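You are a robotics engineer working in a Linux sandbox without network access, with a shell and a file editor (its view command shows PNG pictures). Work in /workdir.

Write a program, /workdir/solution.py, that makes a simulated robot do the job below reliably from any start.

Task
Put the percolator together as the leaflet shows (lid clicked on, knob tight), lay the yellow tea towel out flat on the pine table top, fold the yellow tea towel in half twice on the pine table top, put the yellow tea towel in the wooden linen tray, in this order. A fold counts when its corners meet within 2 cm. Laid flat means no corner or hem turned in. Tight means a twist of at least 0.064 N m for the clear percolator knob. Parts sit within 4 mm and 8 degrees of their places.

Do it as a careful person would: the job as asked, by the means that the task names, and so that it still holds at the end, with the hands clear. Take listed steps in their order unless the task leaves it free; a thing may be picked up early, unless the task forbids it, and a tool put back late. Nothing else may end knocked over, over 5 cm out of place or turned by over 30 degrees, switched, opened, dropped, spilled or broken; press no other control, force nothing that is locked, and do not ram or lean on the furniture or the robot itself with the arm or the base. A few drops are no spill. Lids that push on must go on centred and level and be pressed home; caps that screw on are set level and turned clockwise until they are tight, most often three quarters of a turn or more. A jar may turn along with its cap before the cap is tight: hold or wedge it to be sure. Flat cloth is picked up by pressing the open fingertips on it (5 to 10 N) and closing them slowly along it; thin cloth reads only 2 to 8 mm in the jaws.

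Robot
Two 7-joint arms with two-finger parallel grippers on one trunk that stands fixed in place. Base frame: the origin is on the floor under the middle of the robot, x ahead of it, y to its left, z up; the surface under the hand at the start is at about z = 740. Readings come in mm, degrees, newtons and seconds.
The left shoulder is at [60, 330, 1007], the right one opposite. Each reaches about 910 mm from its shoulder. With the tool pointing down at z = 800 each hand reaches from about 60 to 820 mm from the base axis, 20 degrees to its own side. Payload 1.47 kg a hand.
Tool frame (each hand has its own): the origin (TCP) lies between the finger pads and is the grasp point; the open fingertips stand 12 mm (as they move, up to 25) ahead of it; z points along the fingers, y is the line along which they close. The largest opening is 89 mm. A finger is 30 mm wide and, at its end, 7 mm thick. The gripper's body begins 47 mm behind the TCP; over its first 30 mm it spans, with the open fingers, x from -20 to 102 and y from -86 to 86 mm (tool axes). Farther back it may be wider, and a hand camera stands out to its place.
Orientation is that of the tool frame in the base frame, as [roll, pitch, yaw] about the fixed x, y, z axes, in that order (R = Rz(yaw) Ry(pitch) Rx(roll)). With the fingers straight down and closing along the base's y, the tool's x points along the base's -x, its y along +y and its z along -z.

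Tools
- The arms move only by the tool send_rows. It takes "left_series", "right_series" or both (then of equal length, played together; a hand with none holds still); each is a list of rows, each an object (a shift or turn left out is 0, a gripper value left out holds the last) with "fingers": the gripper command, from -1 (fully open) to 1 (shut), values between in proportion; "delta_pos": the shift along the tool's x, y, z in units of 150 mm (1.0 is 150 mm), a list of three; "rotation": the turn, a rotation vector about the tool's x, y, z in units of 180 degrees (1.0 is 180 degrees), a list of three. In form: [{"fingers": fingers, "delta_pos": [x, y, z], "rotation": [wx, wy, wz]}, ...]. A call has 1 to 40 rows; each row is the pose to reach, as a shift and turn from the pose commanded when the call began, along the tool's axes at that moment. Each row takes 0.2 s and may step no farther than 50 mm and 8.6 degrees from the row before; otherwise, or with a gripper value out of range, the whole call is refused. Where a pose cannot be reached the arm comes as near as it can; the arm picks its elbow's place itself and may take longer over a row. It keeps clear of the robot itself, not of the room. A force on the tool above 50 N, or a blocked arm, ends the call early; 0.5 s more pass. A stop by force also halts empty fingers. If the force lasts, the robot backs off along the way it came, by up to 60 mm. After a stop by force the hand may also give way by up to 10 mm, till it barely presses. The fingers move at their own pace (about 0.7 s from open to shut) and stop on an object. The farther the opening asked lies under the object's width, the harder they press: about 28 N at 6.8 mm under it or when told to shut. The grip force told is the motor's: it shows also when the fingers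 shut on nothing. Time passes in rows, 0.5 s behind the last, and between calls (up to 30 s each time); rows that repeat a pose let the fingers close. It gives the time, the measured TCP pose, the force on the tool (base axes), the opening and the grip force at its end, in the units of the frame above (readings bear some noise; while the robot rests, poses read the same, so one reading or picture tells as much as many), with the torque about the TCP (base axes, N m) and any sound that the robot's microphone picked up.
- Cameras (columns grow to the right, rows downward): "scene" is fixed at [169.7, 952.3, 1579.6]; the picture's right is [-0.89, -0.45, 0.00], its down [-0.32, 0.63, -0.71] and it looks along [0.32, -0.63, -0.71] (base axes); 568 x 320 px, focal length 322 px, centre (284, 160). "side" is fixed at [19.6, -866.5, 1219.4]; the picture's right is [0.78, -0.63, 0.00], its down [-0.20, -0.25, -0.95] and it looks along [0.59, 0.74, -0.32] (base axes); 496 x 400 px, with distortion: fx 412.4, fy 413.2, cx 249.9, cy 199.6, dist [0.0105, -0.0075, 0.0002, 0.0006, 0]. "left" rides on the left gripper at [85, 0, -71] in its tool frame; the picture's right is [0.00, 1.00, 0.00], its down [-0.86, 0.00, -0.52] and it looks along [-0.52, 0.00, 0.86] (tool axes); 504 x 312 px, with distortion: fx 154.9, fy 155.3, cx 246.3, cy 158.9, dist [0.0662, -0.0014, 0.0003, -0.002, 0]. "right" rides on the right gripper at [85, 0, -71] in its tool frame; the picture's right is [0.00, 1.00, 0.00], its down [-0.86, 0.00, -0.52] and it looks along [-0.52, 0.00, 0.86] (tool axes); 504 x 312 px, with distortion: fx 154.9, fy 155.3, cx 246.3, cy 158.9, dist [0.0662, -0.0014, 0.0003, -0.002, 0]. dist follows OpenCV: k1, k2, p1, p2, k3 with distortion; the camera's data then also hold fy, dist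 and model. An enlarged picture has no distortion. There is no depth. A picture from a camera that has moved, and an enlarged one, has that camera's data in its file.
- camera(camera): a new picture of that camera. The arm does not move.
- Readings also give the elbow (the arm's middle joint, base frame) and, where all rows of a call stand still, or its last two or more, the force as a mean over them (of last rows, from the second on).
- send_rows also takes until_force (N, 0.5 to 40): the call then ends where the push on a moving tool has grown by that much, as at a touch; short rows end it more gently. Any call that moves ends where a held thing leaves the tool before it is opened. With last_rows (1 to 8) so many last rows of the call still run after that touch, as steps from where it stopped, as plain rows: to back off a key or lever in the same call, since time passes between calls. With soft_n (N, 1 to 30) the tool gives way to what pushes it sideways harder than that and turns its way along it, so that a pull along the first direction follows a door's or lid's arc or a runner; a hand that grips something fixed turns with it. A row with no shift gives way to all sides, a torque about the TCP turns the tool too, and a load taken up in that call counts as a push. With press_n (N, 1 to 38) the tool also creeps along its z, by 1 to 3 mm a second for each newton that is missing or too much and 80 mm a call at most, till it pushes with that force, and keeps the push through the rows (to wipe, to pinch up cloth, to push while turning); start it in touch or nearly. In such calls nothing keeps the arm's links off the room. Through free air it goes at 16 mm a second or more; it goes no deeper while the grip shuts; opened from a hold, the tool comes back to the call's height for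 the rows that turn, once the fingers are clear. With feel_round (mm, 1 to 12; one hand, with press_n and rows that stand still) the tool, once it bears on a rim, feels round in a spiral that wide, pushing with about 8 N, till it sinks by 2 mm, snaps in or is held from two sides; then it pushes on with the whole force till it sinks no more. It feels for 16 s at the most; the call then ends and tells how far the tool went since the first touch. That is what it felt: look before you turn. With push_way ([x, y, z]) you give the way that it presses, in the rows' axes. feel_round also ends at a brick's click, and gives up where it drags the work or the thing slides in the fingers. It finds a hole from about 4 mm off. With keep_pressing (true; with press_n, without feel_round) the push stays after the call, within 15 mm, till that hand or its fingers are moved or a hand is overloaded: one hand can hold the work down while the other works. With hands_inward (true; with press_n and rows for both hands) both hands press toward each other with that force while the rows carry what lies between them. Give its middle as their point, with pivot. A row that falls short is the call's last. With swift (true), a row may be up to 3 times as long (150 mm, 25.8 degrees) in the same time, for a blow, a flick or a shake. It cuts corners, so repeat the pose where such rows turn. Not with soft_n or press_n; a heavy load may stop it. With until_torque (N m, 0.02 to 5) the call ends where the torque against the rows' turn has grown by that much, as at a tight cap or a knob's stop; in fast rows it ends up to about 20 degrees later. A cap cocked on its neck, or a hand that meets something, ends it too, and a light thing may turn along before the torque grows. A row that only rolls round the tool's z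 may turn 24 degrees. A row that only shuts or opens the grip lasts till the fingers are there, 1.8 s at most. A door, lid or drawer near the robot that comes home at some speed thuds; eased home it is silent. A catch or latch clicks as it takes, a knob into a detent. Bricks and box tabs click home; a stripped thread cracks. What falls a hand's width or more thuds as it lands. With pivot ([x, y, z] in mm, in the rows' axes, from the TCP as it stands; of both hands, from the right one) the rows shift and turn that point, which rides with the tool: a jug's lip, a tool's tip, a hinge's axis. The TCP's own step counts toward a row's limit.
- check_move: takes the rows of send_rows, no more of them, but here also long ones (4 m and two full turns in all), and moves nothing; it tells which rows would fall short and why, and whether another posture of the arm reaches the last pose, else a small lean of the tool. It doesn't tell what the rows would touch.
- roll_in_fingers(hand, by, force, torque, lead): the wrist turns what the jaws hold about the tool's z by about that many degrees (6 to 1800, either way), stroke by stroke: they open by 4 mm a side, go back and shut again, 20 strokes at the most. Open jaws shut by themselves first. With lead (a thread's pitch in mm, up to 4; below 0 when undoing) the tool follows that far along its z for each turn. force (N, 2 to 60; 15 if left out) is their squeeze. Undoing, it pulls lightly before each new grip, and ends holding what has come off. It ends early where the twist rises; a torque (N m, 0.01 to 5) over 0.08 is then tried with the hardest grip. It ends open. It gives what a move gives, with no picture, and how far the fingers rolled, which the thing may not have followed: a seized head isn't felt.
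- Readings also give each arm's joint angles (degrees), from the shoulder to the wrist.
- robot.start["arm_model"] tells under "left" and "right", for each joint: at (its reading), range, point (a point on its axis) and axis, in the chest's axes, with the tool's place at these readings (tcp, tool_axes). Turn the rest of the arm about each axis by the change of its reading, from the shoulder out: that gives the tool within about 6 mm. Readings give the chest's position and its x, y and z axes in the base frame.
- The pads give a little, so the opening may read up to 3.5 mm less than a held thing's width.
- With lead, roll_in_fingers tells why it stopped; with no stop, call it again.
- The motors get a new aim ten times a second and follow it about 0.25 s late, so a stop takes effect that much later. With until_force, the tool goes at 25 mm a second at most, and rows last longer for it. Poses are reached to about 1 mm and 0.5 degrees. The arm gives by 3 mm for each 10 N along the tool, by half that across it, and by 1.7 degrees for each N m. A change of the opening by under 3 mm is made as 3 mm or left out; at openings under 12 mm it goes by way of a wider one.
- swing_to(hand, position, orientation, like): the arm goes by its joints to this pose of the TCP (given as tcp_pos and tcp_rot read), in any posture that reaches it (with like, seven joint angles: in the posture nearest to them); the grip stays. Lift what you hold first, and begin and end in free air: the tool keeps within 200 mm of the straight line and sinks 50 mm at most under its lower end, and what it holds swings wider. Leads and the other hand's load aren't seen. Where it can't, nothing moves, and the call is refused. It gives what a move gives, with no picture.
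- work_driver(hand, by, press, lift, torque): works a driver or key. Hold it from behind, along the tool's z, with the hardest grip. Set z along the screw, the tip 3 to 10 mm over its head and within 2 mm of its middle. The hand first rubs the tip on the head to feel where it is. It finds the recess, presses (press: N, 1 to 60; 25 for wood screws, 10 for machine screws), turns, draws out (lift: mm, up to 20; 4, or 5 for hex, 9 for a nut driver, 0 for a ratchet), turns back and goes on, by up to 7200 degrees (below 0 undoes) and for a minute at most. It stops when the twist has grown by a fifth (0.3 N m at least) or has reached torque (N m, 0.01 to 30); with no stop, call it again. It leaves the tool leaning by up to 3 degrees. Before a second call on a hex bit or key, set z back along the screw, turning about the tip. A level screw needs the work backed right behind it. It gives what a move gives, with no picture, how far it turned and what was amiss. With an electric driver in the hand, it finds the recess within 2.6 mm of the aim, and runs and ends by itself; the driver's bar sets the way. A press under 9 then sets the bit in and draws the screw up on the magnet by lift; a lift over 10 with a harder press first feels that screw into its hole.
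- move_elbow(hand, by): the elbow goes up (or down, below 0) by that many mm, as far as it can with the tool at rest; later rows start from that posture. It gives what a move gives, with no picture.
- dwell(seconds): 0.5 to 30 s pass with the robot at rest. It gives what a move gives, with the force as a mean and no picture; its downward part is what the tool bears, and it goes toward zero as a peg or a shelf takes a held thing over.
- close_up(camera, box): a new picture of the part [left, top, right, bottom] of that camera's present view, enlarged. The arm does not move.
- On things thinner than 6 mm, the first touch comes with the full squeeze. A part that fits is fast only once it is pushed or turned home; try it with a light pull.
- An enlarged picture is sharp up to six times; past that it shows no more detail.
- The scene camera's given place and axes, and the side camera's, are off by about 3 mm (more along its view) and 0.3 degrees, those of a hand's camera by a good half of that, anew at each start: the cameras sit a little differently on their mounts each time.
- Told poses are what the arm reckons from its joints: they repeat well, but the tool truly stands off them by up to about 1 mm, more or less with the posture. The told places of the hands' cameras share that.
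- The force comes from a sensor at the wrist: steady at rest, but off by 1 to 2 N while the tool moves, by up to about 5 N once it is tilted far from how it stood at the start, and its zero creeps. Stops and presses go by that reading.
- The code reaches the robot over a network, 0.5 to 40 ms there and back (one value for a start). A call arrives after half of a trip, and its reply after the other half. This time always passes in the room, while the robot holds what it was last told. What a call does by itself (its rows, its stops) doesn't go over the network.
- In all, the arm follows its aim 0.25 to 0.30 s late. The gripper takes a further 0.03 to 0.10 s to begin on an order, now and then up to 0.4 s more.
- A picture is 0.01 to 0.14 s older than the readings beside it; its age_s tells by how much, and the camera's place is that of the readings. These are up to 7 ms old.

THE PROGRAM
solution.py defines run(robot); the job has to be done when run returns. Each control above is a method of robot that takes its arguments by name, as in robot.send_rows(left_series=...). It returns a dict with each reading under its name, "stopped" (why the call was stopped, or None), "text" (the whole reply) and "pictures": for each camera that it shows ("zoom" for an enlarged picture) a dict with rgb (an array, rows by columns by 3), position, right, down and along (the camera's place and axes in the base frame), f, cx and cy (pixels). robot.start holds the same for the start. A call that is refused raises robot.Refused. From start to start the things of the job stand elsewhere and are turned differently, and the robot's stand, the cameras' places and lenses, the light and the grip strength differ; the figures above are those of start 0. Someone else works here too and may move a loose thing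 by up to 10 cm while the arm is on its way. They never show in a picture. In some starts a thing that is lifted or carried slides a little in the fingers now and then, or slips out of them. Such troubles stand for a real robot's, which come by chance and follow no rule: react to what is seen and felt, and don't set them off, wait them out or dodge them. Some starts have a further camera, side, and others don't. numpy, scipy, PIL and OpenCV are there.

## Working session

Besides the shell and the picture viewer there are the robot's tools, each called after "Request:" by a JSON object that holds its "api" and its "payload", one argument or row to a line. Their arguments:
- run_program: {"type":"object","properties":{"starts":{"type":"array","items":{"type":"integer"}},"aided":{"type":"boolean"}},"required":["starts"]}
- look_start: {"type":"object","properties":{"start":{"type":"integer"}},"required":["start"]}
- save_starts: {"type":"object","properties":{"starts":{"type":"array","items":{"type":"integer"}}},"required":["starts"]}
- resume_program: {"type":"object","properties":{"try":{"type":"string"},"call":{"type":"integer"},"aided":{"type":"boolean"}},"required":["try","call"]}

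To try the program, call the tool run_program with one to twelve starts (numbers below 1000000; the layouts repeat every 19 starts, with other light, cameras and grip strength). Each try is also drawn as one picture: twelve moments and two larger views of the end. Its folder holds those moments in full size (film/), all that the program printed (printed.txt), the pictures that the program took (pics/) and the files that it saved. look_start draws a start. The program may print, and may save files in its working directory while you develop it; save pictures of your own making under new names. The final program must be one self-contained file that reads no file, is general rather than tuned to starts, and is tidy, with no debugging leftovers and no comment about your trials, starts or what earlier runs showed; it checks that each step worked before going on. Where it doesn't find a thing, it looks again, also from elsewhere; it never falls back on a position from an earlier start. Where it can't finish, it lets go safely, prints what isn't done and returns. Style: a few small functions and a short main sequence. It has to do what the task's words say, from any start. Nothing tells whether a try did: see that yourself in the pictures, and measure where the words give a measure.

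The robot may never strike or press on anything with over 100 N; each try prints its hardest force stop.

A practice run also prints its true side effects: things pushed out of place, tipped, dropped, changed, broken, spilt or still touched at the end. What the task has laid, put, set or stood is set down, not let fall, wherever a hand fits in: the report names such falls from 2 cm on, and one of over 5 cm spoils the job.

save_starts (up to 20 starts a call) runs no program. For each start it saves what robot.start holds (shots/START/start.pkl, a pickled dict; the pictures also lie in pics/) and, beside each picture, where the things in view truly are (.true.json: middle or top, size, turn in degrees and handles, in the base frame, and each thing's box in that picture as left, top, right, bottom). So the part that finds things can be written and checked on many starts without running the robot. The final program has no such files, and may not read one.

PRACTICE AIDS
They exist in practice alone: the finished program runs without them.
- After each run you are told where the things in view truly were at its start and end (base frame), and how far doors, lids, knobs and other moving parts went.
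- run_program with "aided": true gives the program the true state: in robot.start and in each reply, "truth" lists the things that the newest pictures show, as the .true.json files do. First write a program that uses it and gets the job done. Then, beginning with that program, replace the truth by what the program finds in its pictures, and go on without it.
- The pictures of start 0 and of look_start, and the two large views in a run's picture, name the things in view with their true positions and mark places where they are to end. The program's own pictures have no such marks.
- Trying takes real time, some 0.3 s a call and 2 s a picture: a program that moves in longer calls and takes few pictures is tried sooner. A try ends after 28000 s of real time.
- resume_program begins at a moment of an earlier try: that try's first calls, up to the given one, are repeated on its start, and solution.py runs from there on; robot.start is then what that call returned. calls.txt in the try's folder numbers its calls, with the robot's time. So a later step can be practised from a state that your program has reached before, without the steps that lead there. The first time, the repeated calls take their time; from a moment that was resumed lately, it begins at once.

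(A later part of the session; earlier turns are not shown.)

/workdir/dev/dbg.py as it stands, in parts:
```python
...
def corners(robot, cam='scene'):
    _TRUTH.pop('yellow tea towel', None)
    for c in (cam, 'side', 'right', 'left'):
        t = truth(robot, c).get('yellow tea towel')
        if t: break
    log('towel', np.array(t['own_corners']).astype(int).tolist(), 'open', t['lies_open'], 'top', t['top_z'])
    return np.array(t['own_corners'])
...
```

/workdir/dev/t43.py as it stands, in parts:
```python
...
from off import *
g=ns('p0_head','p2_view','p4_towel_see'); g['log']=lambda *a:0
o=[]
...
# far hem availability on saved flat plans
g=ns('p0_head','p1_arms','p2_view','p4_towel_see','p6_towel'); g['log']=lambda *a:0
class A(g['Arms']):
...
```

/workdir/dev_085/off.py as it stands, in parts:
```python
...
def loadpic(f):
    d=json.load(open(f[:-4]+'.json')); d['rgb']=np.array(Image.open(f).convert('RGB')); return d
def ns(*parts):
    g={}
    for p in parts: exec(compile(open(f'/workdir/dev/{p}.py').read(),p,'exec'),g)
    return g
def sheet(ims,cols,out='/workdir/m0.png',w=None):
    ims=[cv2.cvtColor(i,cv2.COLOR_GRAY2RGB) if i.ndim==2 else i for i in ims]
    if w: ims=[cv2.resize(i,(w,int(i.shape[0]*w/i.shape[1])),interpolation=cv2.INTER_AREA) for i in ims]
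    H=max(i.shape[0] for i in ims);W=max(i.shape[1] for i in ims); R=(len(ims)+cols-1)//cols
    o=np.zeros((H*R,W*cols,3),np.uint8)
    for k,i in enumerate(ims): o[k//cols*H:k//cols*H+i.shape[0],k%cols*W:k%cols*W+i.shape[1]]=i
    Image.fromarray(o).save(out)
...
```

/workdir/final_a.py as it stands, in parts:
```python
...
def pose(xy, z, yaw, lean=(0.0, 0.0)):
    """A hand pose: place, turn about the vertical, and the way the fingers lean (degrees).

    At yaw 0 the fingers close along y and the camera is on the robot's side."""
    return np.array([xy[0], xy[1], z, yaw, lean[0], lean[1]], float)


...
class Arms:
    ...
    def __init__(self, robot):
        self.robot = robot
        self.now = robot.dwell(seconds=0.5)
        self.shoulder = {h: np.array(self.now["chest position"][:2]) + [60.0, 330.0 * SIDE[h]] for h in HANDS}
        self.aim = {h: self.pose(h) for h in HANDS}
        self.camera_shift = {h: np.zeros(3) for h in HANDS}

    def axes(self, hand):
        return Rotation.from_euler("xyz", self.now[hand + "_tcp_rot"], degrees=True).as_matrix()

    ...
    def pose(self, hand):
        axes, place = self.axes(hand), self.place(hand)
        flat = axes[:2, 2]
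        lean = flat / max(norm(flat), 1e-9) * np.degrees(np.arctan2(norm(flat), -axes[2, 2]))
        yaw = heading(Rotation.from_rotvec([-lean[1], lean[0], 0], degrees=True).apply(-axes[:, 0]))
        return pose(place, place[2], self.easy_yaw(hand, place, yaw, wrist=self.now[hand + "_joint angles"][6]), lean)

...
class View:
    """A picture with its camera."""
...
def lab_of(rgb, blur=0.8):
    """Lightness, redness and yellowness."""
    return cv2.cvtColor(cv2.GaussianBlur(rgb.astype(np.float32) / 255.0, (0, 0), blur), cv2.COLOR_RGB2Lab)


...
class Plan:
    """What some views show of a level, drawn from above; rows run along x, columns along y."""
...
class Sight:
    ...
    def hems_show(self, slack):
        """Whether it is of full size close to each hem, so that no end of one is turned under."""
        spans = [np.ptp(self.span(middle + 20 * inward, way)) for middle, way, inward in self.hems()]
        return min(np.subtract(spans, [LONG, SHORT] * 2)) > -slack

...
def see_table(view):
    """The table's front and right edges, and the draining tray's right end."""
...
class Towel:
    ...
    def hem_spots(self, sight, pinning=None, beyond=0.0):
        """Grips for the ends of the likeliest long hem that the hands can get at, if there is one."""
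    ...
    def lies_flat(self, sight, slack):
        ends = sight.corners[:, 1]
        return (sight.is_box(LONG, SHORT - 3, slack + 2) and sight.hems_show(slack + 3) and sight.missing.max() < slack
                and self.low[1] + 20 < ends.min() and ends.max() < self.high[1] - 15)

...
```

View /workdir/runs/093_start117/film.png

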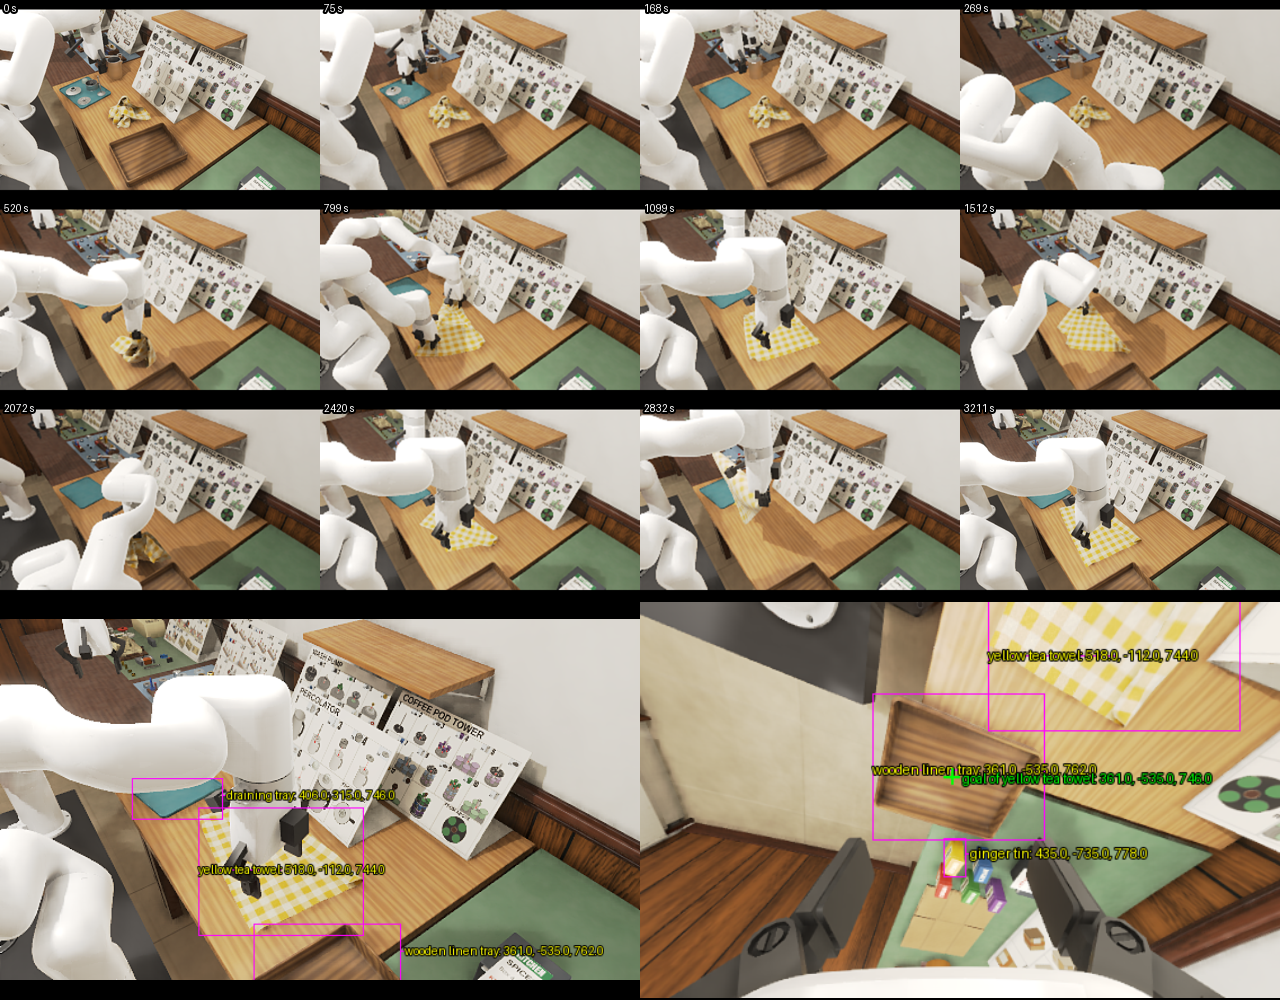

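```bash
cd /workdir; cat > dev/t44.py <<'E'
import sys,os; sys.path.insert(0,'/workdir/dev')
from off import *
import importlib.util
sp=importlib.util.spec_from_file_location('S',sys.argv[1]); S=importlib.util.module_from_spec(sp); sp.loader.exec_module(S)
ims=[]
for d in sorted(glob.glob('/workdir/runs/093_start*')):
    for f in sorted(glob.glob(d+'/pics/*_zoom.json'),key=lambda f:int(os.path.basename(f).split('_')[0])):
        j=json.load(open(f))
        if j['position'][2]>1150 and abs(j['position'][1])<30:
            V=S.View(loadpic(f[:-5]+'.png'),np.zeros(3))
            P=S.Plan([V],(140,-350),(340,150),740,2.0)
            tone=S.lab_of(P.rgb)[...,1:].sum(-1); ac=np.ma.median(np.ma.array(tone,mask=~P.seen),axis=1).filled(np.nan)
            try: r=S.see_table(V)
            except Exception as e: r=e
            print(d[-3:],os.path.basename(f),r,np.round(ac[::4]).astype(int).tolist())
            im=cv2.resize(np.ascontiguousarray(P.rgb[::-1,::-1]),None,fx=1.6,fy=1.6); cv2.putText(im,d[-3:],(2,12),0,0.5,(0,0,255),1); ims.append(im)
            break
sheet(ims,4)
E
python3 dev/t44.py final_a.py
```

```text
114 223_zoom.json (np.float64(264.0), np.float64(-402.0), np.float64(280.0)) [5, 5, 5, 7, 8, 12, 17, 17, 17, 17, 19, 20, 22, 22, 22, 30, 40, 39, 38, 35, 36, 38, 37, 35, 34]
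115 225_zoom.json (np.float64(220.0), np.float64(-402.0), np.float64(264.0)) [-3, -3, -3, -2, 2, 3, 9, 11, 11, 14, 36, 37, 37, 37, 36, 36, 36, 36, 35, 36, 36, 36, 36, 36, 36]
116 225_zoom.json (np.float64(214.0), np.float64(-554.0), np.float64(84.0)) [0, 0, 0, 3, 5, 8, 10, 10, 10, 25, 30, 31, 32, 30, 31, 30, 28, 25, 26, 25, 28, 30, 30, 29, 30]
117 224_zoom.json (np.float64(260.0), np.float64(-504.0), np.float64(170.0)) [11, 11, 11, 13, 14, 20, 22, 22, 22, 23, 23, 24, 27, 30, 30, 39, 40, 40, 40, 40, 39, 39, 38, 37, 36]
118 231_zoom.json (np.float64(264.0), np.float64(-500.0), np.float64(176.0)) [-1, -1, -1, 1, 3, 4, 7, 7, 8, 8, 8, 8, 10, 12, 12, 21, 26, 27, 27, 26, 28, 27, 27, 27, 26]
119 227_zoom.json (np.float64(218.0), np.float64(-406.0), np.float64(280.0)) [2, 2, 2, 3, 6, 7, 13, 15, 14, 19, 41, 40, 40, 41, 39, 41, 40, 41, 40, 39, 40, 39, 40, 39, 39]
120 227_zoom.json (np.float64(216.0), np.float64(-560.0), np.float64(130.0)) [3, 3, 3, 4, 7, 9, 13, 13, 13, 22, 35, 35, 38, 34, 32, 30, 30, 34, 33, 35, 35, 35, 35, 34, 33]
121 226_zoom.json (np.float64(218.0), np.float64(-500.0), np.float64(146.0)) [3, 3, 3, 4, 7, 7, 18, 19, 19, 23, 43, 41, 40, 39, 40, 40, 38, 37, 36, 38, 39, 39, 40, 40, 40]
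122 225_zoom.json (np.float64(216.0), np.float64(-510.0), np.float64(172.0)) [4, 4, 4, 5, 8, 10, 15, 15, 16, 27, 41, 44, 43, 41, 40, 37, 39, 36, 39, 40, 41, 42, 37, 37, 39]
123 227_zoom.json (np.float64(214.0), np.float64(-504.0), np.float64(150.0)) [-4, -4, -3, 0, 3, 6, 10, 10, 10, 25, 34, 32, 32, 33, 34, 31, 31, 30, 29, 31, 31, 32, 32, 32, 32]
124 226_zoom.json (np.float64(214.0), np.float64(-498.0), np.float64(158.0)) [-5, -5, -5, -2, 3, 4, 6, 6, 6, 20, 28, 26, 24, 22, 24, 29, 30, 30, 31, 31, 30, 31, 31, 31, 31]
125 226_zoom.json (np.float64(218.0), np.float64(-406.0), np.float64(246.0)) [-1, -1, -1, 0, 4, 4, 10, 11, 11, 18, 38, 37, 37, 39, 38, 38, 37, 36, 34, 34, 35, 35, 35, 35, 34]
```

View /workdir/m0.png

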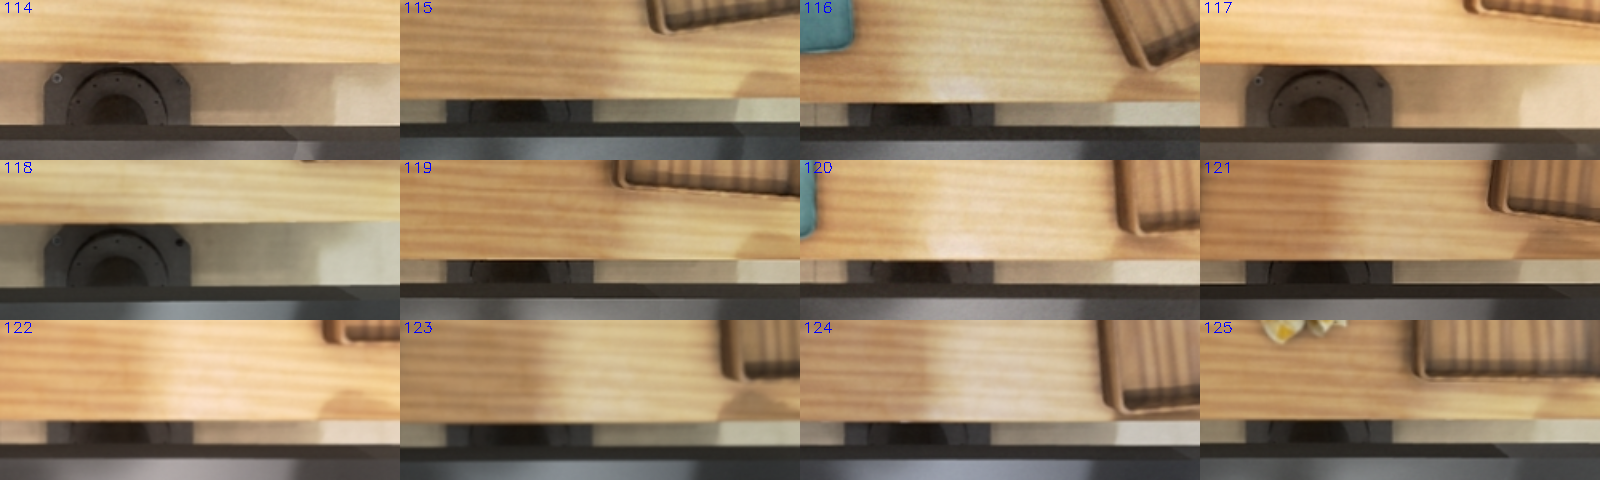

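```bash
cd /workdir; cat > dev/t45.py <<'E'
import sys,os; sys.path.insert(0,'/workdir/dev')
from off import *
import final_a as S
V0=loadpic('/workdir/runs/093_start117/pics/224_zoom.png')
for sh in [(0,0,0),(1,0,-2),(0,0,-4),(-1,0,-4),(1,1,3),(0,0,4),(2,0,0),(-2,0,0)]:
    print(sh,S.see_table(S.View(V0,np.array(sh,float)))[0],end='; ')
E
python3 dev/t45.py; cat > dev/t46.py <<'E'
# timeline montage of an unaided try: t46.py rundir [first] [last]
import sys,os; sys.path.insert(0,'/workdir/dev')
from off import *
import final_a as S
d=sys.argv[1]; T={int(l.split()[0]):float(l.split()[1]) for l in open(d+'/calls.txt') if l.split()[0].isdigit()}
fs=sorted(glob.glob(d+'/pics/*_zoom.json'),key=lambda f:int(os.path.basename(f).split('_')[0]))
N=[int(os.path.basename(f).split('_')[0]) for f in fs]; ims=[]
for f,n in zip(fs,N):
    if n<235 or n+2 in N: continue
    j=json.load(open(f)); p=loadpic(f[:-5]+'.png'); V=S.View(p,np.zeros(3)); left=os.path.exists(f"{d}/pics/{n-1:03d}_left.png")
    if not left and j['position'][2]>1000: continue
    if left:
        r=V.axes[2]; c=V.eye[:2]+r[:2]*(742-V.eye[2])/r[2]
        h=np.array([215,260]) if n-2 in N else np.array([250,330])
        if n-2 not in N and j['position'][2]<1170: h=np.array([170,170])
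        im=np.ascontiguousarray(S.Plan([V],c-h,c+h,742,2.0).rgb[::-1,::-1])
    else: im=p['rgb']
    im=cv2.resize(im,(160,132),interpolation=cv2.INTER_AREA); cv2.putText(im,f"{n} {T[n]:.0f}s",(2,11),0,0.4,(0,0,255),1); ims.append(im)
sheet(ims,11,out=sys.argv[2]); print(len(ims))
E
python3 dev/t46.py runs/093_start123 m0.png; python3 dev/t46.py runs/093_start114 m1.png
```

```text
(0, 0, 0) 260.0; (1, 0, -2) 262.0; (0, 0, -4) 260.0; (-1, 0, -4) 260.0; (1, 1, 3) 182.0; (0, 0, 4) 180.0; (2, 0, 0) 262.0; (-2, 0, 0) 258.0; Traceback (most recent call last):
  File "/workdir/dev/t46.py", line 18, in <module>
    im=cv2.resize(im,(160,132),interpolation=cv2.INTER_AREA); cv2.putText(im,f"{n} {T[n]:.0f}s",(2,11),0,0.4,(0,0,255),1); ims.append(im)
                                                                                    ~^^^
KeyError: 2159
Traceback (most recent call last):
  File "/workdir/dev/t46.py", line 18, in <module>
    im=cv2.resize(im,(160,132),interpolation=cv2.INTER_AREA); cv2.putText(im,f"{n} {T[n]:.0f}s",(2,11),0,0.4,(0,0,255),1); ims.append(im)
                                                                                    ~^^^
KeyError: 1461
```

View /workdir/m0.png

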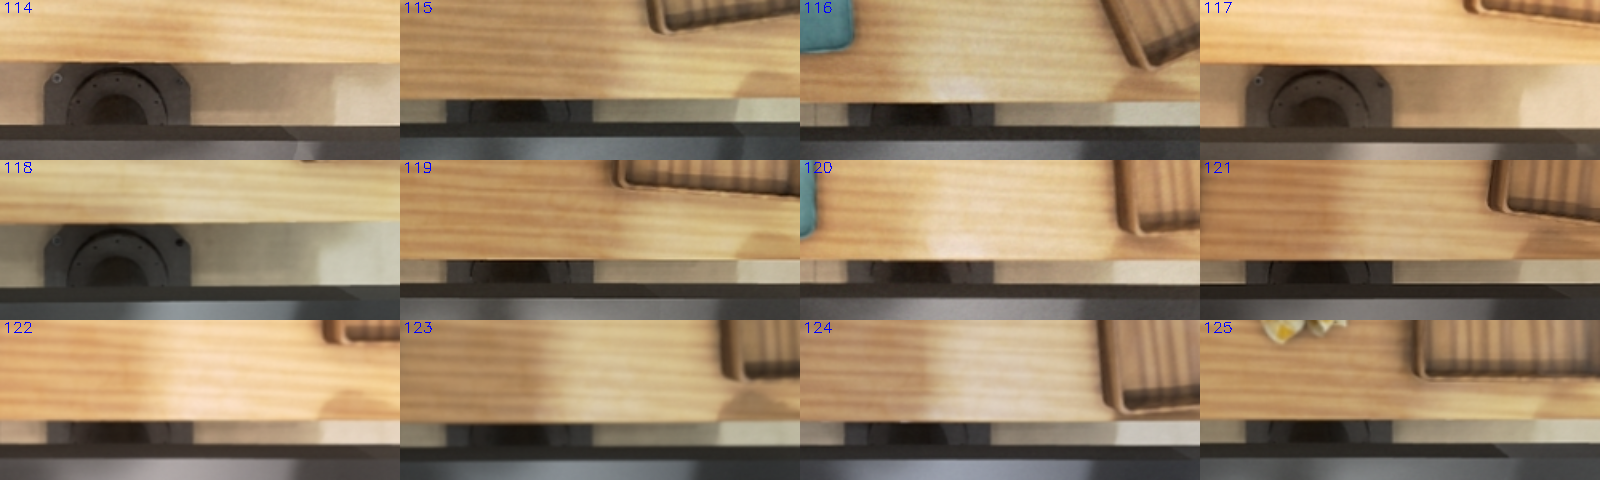

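View /workdir/m1.png

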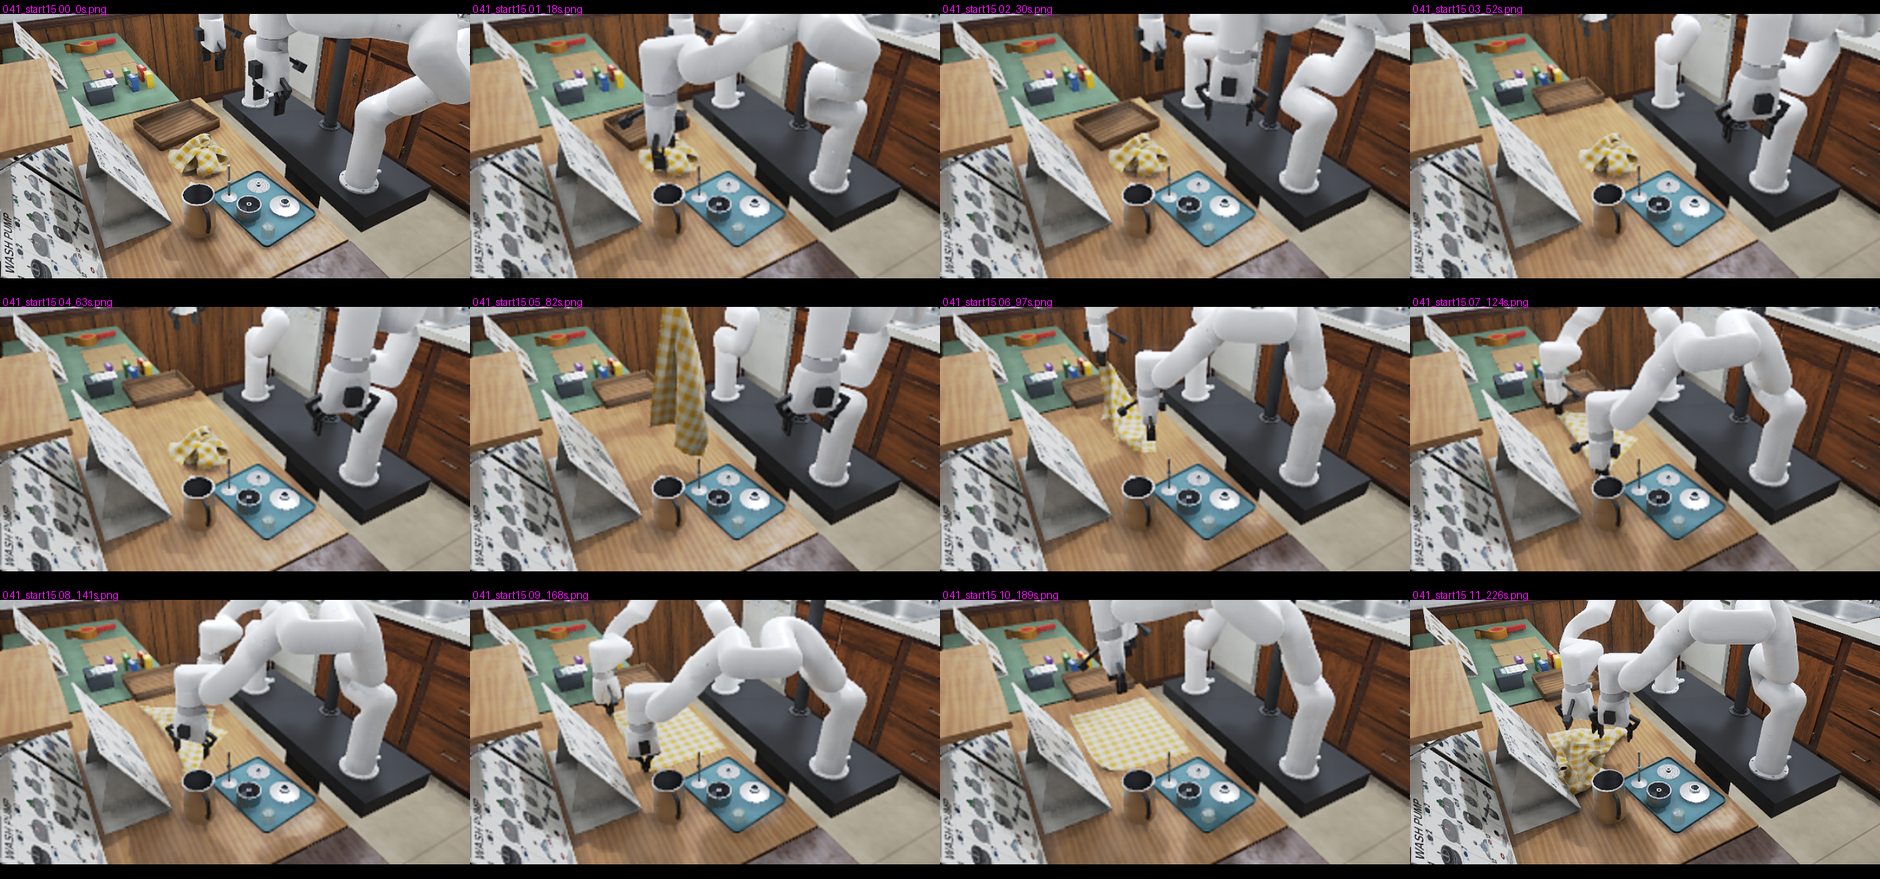

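```bash
cd /workdir; python3 - <<'E'
p='dev/t46.py'; s=open(p).read()
s=s.replace("ims=[]\nfor f,n","ims=[]\nC=[(int(l.split()[0]),float(l.split()[1])) for l in open(d+'/calls.txt') if 'close_up' in l]; T=dict(zip(N,C))\nfor f,n").replace('{n} {T[n]:.0f}s','{n} c{T[n][0]} {T[n][1]:.0f}s')
open(p,'w').write(s)
E
python3 dev/t46.py runs/093_start123 m0.png; python3 dev/t46.py runs/093_start114 m1.png
```

```text
102
70
```

View /workdir/m0.png

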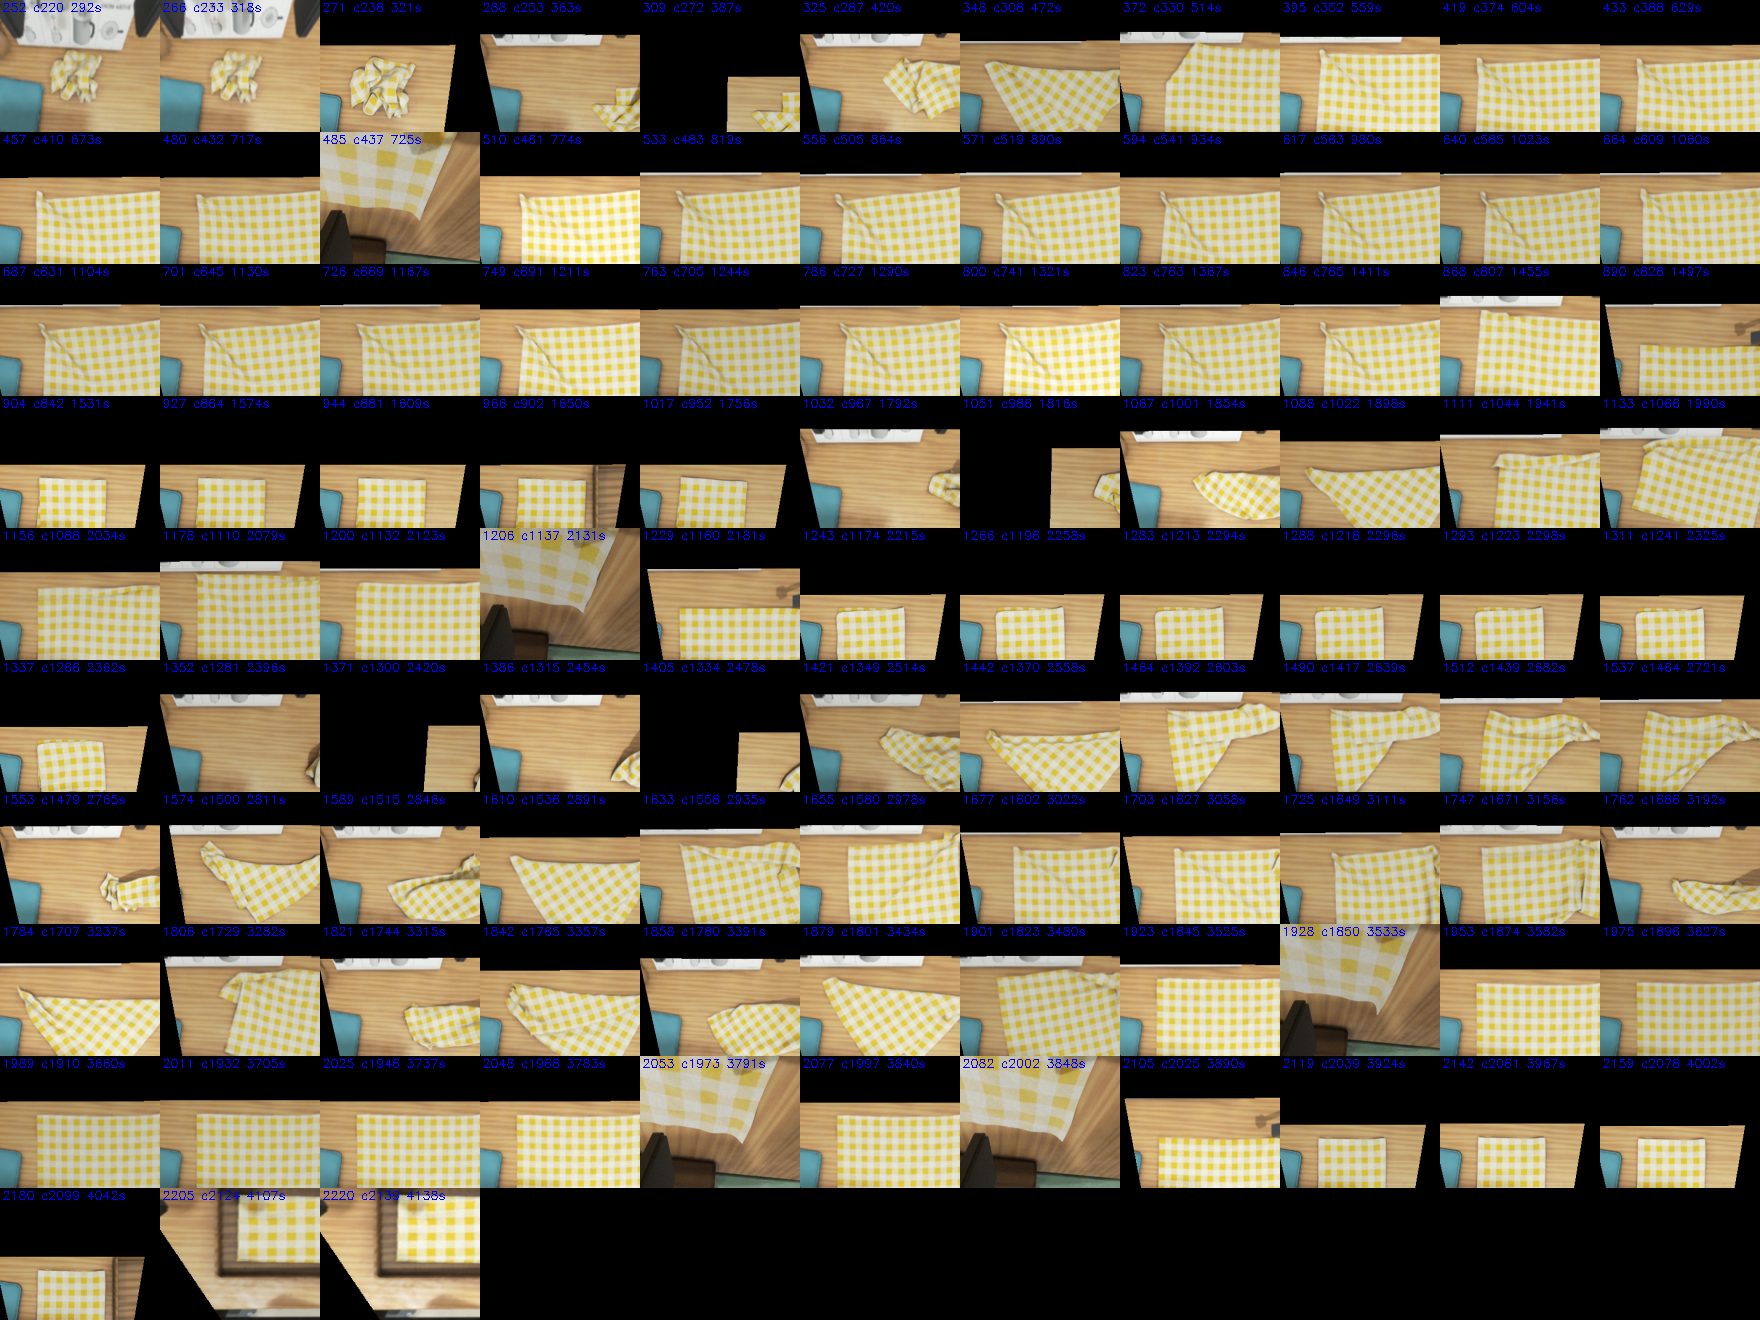

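View /workdir/m1.png

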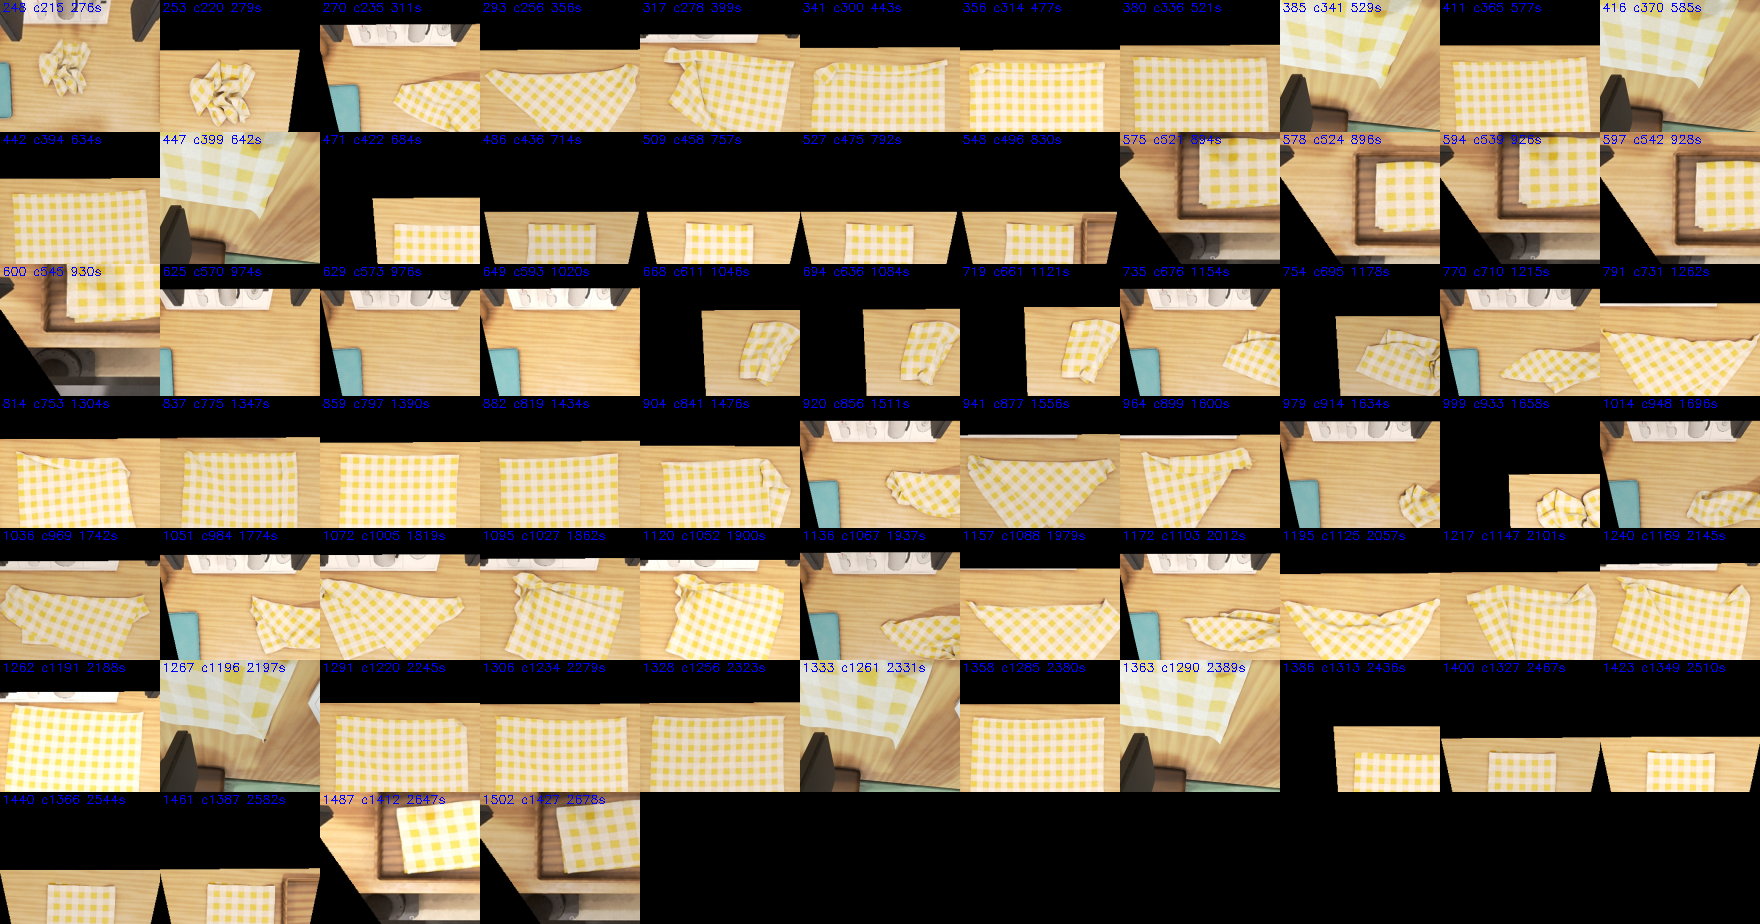

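```bash
cd /workdir; cat > dev/t47.py <<'E'
# t47.py start:n,n,n ... -> plans with outline, grips and reason
import sys,os; sys.path.insert(0,'/workdir/dev')
from off import *
g=ns('p0_head','p1_arms','p2_view','p4_towel_see','p6_towel'); L=[]; g['log']=lambda *a:L.append(a)
class A(g['Arms']):
    def __init__(s): s.shoulder={'left':np.array([60.,330]),'right':np.array([60.,-330])}
Z={114:(264,-336,668,280),115:(220,-336,610,264),118:(264,-414,668,169),123:(214,-438,615,150),124:(214,-432,632,158),121:(218,-434,632,140)}
ims=[]
for a in sys.argv[1:]:
    s,nn=a.split(':'); z=np.array(Z[int(s)],float); T=g['Towel'](A(),None,z[:2],z[2:])
    for n in nn.split(','):
        V=g['View'](loadpic(f'/workdir/runs/093_start{s}/pics/{int(n):03d}_zoom.png'),np.zeros(3))
        P=g['Plan']([V],z[:2]-[20,20],z[2:]+[10,60],742); S=g['Sight'](P,(P.xy>T.low+2).all(-1)&(P.xy[...,0]<T.high[0]-2))
        L.clear(); ok=T.lies_flat(S,10); S.hems_show(10); sp=T.hem_spots(S)
        print(s,n,ok,round(S.share,2),S.corners.round().astype(int).tolist(),[tuple(np.round(x,0).tolist() if isinstance(x,(np.ndarray,float,np.floating)) else x for x in l[(4 if 'box' in l[0] else 1):]) for l in L[:2]],[l[1:] for l in L if l[0]=='HEM'])
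        im=P.rgb.copy(); px=lambda p:tuple(int(v) for v in (p-P.low)[::-1])
        cv2.polylines(im,[np.array([px(p) for p in S.outline])],True,(0,0,255),1)
        for h,q in (sp or {}).items():
            a_,b_=g['toward'](q.pose[3]),g['toward'](q.pose[3]+90)
            for k in(-1,1): cv2.line(im,px(q.pose[:2]+k*b_*q.gap/2-15*a_),px(q.pose[:2]+k*b_*q.gap/2+15*a_),(0,0,0),3)
        im=np.ascontiguousarray(im[::-1,::-1]); cv2.putText(im,f'{s} {n}',(2,20),0,0.7,(255,0,255),2); ims.append(im)
sheet(ims,4,w=450)
E
python3 dev/t47.py 123:395,419,457,480,510,533,594,617,1975,1989,2011,2025 114:837,859,882,904
```

```text
123 395 False 0.98 [[256, 108], [237, -332], [581, -337], [580, 86]] [([5.0, 8.0, -12.0, -12.0], 'askew', 4, 'stray', 17.0, 'missing', 12.0), ([5.0, -1.0, -13.0, -17.0], 'missing', [12.0, 6.0, 3.0, 6.0])] [(1.15, [(45, 0), (45, 17)]), (1.01, [(46, 0), (45, 0)])]
123 419 False 0.98 [[220, 110], [218, -329], [568, -321], [546, 94]] [([4.0, 13.0, -19.0, -10.0], 'askew', 3, 'stray', 25.0, 'missing', 18.0), ([4.0, 4.0, -11.0, -23.0], 'missing', [18.0, 7.0, 1.0, 8.0])] [(1.13, [(45, 0), (45, 33)]), (0.89, [(46, 0), (45, 0)])]
123 457 False 0.98 [[219, 107], [219, -332], [569, -316], [536, 103]] [([4.0, 13.0, -15.0, -20.0], 'askew', 4, 'stray', 32.0, 'missing', 8.0), ([6.0, 4.0, -11.0, -3.0], 'missing', [7.0, 8.0, 0.0, 3.0])] [(1.14, [(45, 0), (45, 32)]), (0.77, [(46, 0), (45, 0)])]
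123 480 False 0.99 [[219, 91], [219, -350], [566, -331], [543, 95]] [([6.0, 11.0, -9.0, -13.0], 'askew', 3, 'stray', 12.0, 'missing', 12.0), ([8.0, 1.0, -5.0, -12.0], 'missing', [3.0, 12.0, 2.0, 7.0])] [(1.04, [(46, 0), (45, 0)])]
123 510 False 0.98 [[219, 90], [219, -353], [570, -333], [538, 85]] [([7.0, 15.0, -16.0, -18.0], 'askew', 4, 'stray', 17.0, 'missing', 11.0), ([9.0, 2.0, -12.0, -19.0], 'missing', [8.0, 11.0, 0.0, 8.0])] [(1.15, [(45, 0), (45, 31)]), (0.93, [(46, 0), (45, 0)])]
123 533 False 0.95 [[235, 96], [235, -346], [582, -323], [548, 81]] [([7.0, 11.0, -29.0, -24.0], 'askew', 5, 'stray', 30.0, 'missing', 11.0), ([5.0, 1.0, -21.0, -31.0], 'missing', [11.0, 10.0, 3.0, 7.0])] [(1.15, [(45, 0), (45, 16)]), (0.88, [(46, 0), (45, 0)])]
123 594 False 0.94 [[235, 96], [212, -346], [564, -332], [540, 69]] [([8.0, 15.0, -34.0, -31.0], 'askew', 5, 'stray', 30.0, 'missing', 14.0), ([9.0, 3.0, -29.0, -36.0], 'missing', [10.0, 13.0, 0.0, 8.0])] [(1.15, [(45, 0), (45, 35)]), (0.96, [(46, 0), (45, 0)])]
123 617 False 0.94 [[235, 90], [237, -355], [581, -326], [541, 77]] [([9.0, 9.0, -30.0, -30.0], 'askew', 6, 'stray', 29.0, 'missing', 12.0), ([7.0, 0.0, -30.0, -38.0], 'missing', [10.0, 12.0, 6.0, 8.0])] [(1.14, [(45, 0), (45, 12)]), (0.69, [(46, 0), (45, 0)])]
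123 1975 False 1.02 [[224, 100], [217, -335], [563, -338], [564, 100]] [([-0.0, 9.0, 4.0, 4.0], 'askew', 1, 'stray', 14.0, 'missing', 14.0), ([3.0, -2.0, 5.0, 5.0], 'missing', [2.0, 14.0, 6.0, 0.0])] [(1.15, [(45, 0), (45, 29)]), (1.15, [(45, 0), (45, 0)])]
123 1989 False 1.02 [[224, 100], [217, -336], [562, -338], [564, 100]] [([1.0, 8.0, 3.0, 4.0], 'askew', 1, 'stray', 14.0, 'missing', 15.0), ([3.0, -3.0, 5.0, 5.0], 'missing', [2.0, 15.0, 6.0, 0.0])] [(1.16, [(45, 0), (45, 28)]), (1.16, [(45, 0), (45, 0)])]
123 2011 False 1.02 [[225, 102], [217, -332], [562, -339], [566, 101]] [([-1.0, 9.0, 6.0, 4.0], 'askew', 1, 'stray', 12.0, 'missing', 12.0), ([4.0, -2.0, 7.0, 6.0], 'missing', [3.0, 12.0, 5.0, 1.0])] [(1.17, [(45, 0), (45, 30)]), (1.15, [(45, 0), (45, 0)])]
123 2025 False 1.02 [[225, 102], [216, -333], [563, -339], [565, 101]] [([0.0, 9.0, 5.0, 2.0], 'askew', 1, 'stray', 13.0, 'missing', 14.0), ([4.0, -1.0, 7.0, 6.0], 'missing', [2.0, 14.0, 4.0, 0.0])] [(1.16, [(45, 0), (45, 29)]), (1.15, [(45, 0), (45, 0)])]
114 837 False 0.84 [[307, 204], [286, -180], [625, -181], [628, 186]] [([-49.0, -1.0, -69.0, -18.0], 'missing', [5.0, 5.0, 7.0, 5.0]), (1.0, [(45, 0), (45, 0)])] [(1.06, [(45, 0), (45, 0)])]
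114 859 False 0.87 [[285, 209], [285, -172], [620, -181], [623, 201]] [([-53.0, -2.0, -50.0, -5.0], 'missing', [4.0, 1.0, 1.0, 1.0]), (1.0, [(45, 0), (45, 0)])] [(1.05, [(45, 0), (45, 0)])]
114 882 False 0.88 [[270, 196], [285, -185], [622, -179], [606, 206]] [([-52.0, 2.0, -49.0, -4.0], 'missing', [3.0, 0.0, 1.0, 1.0]), (1.0, [(45, 0), (45, 0)])] [(1.05, [(45, 0), (45, 0)])]
114 904 False 0.78 [[291, 179], [308, -197], [613, -214], [593, 196]] [([-85.0, -141.0, -80.0, -33.0], 'missing', [1.0, 34.0, 54.0, 3.0])] []
```

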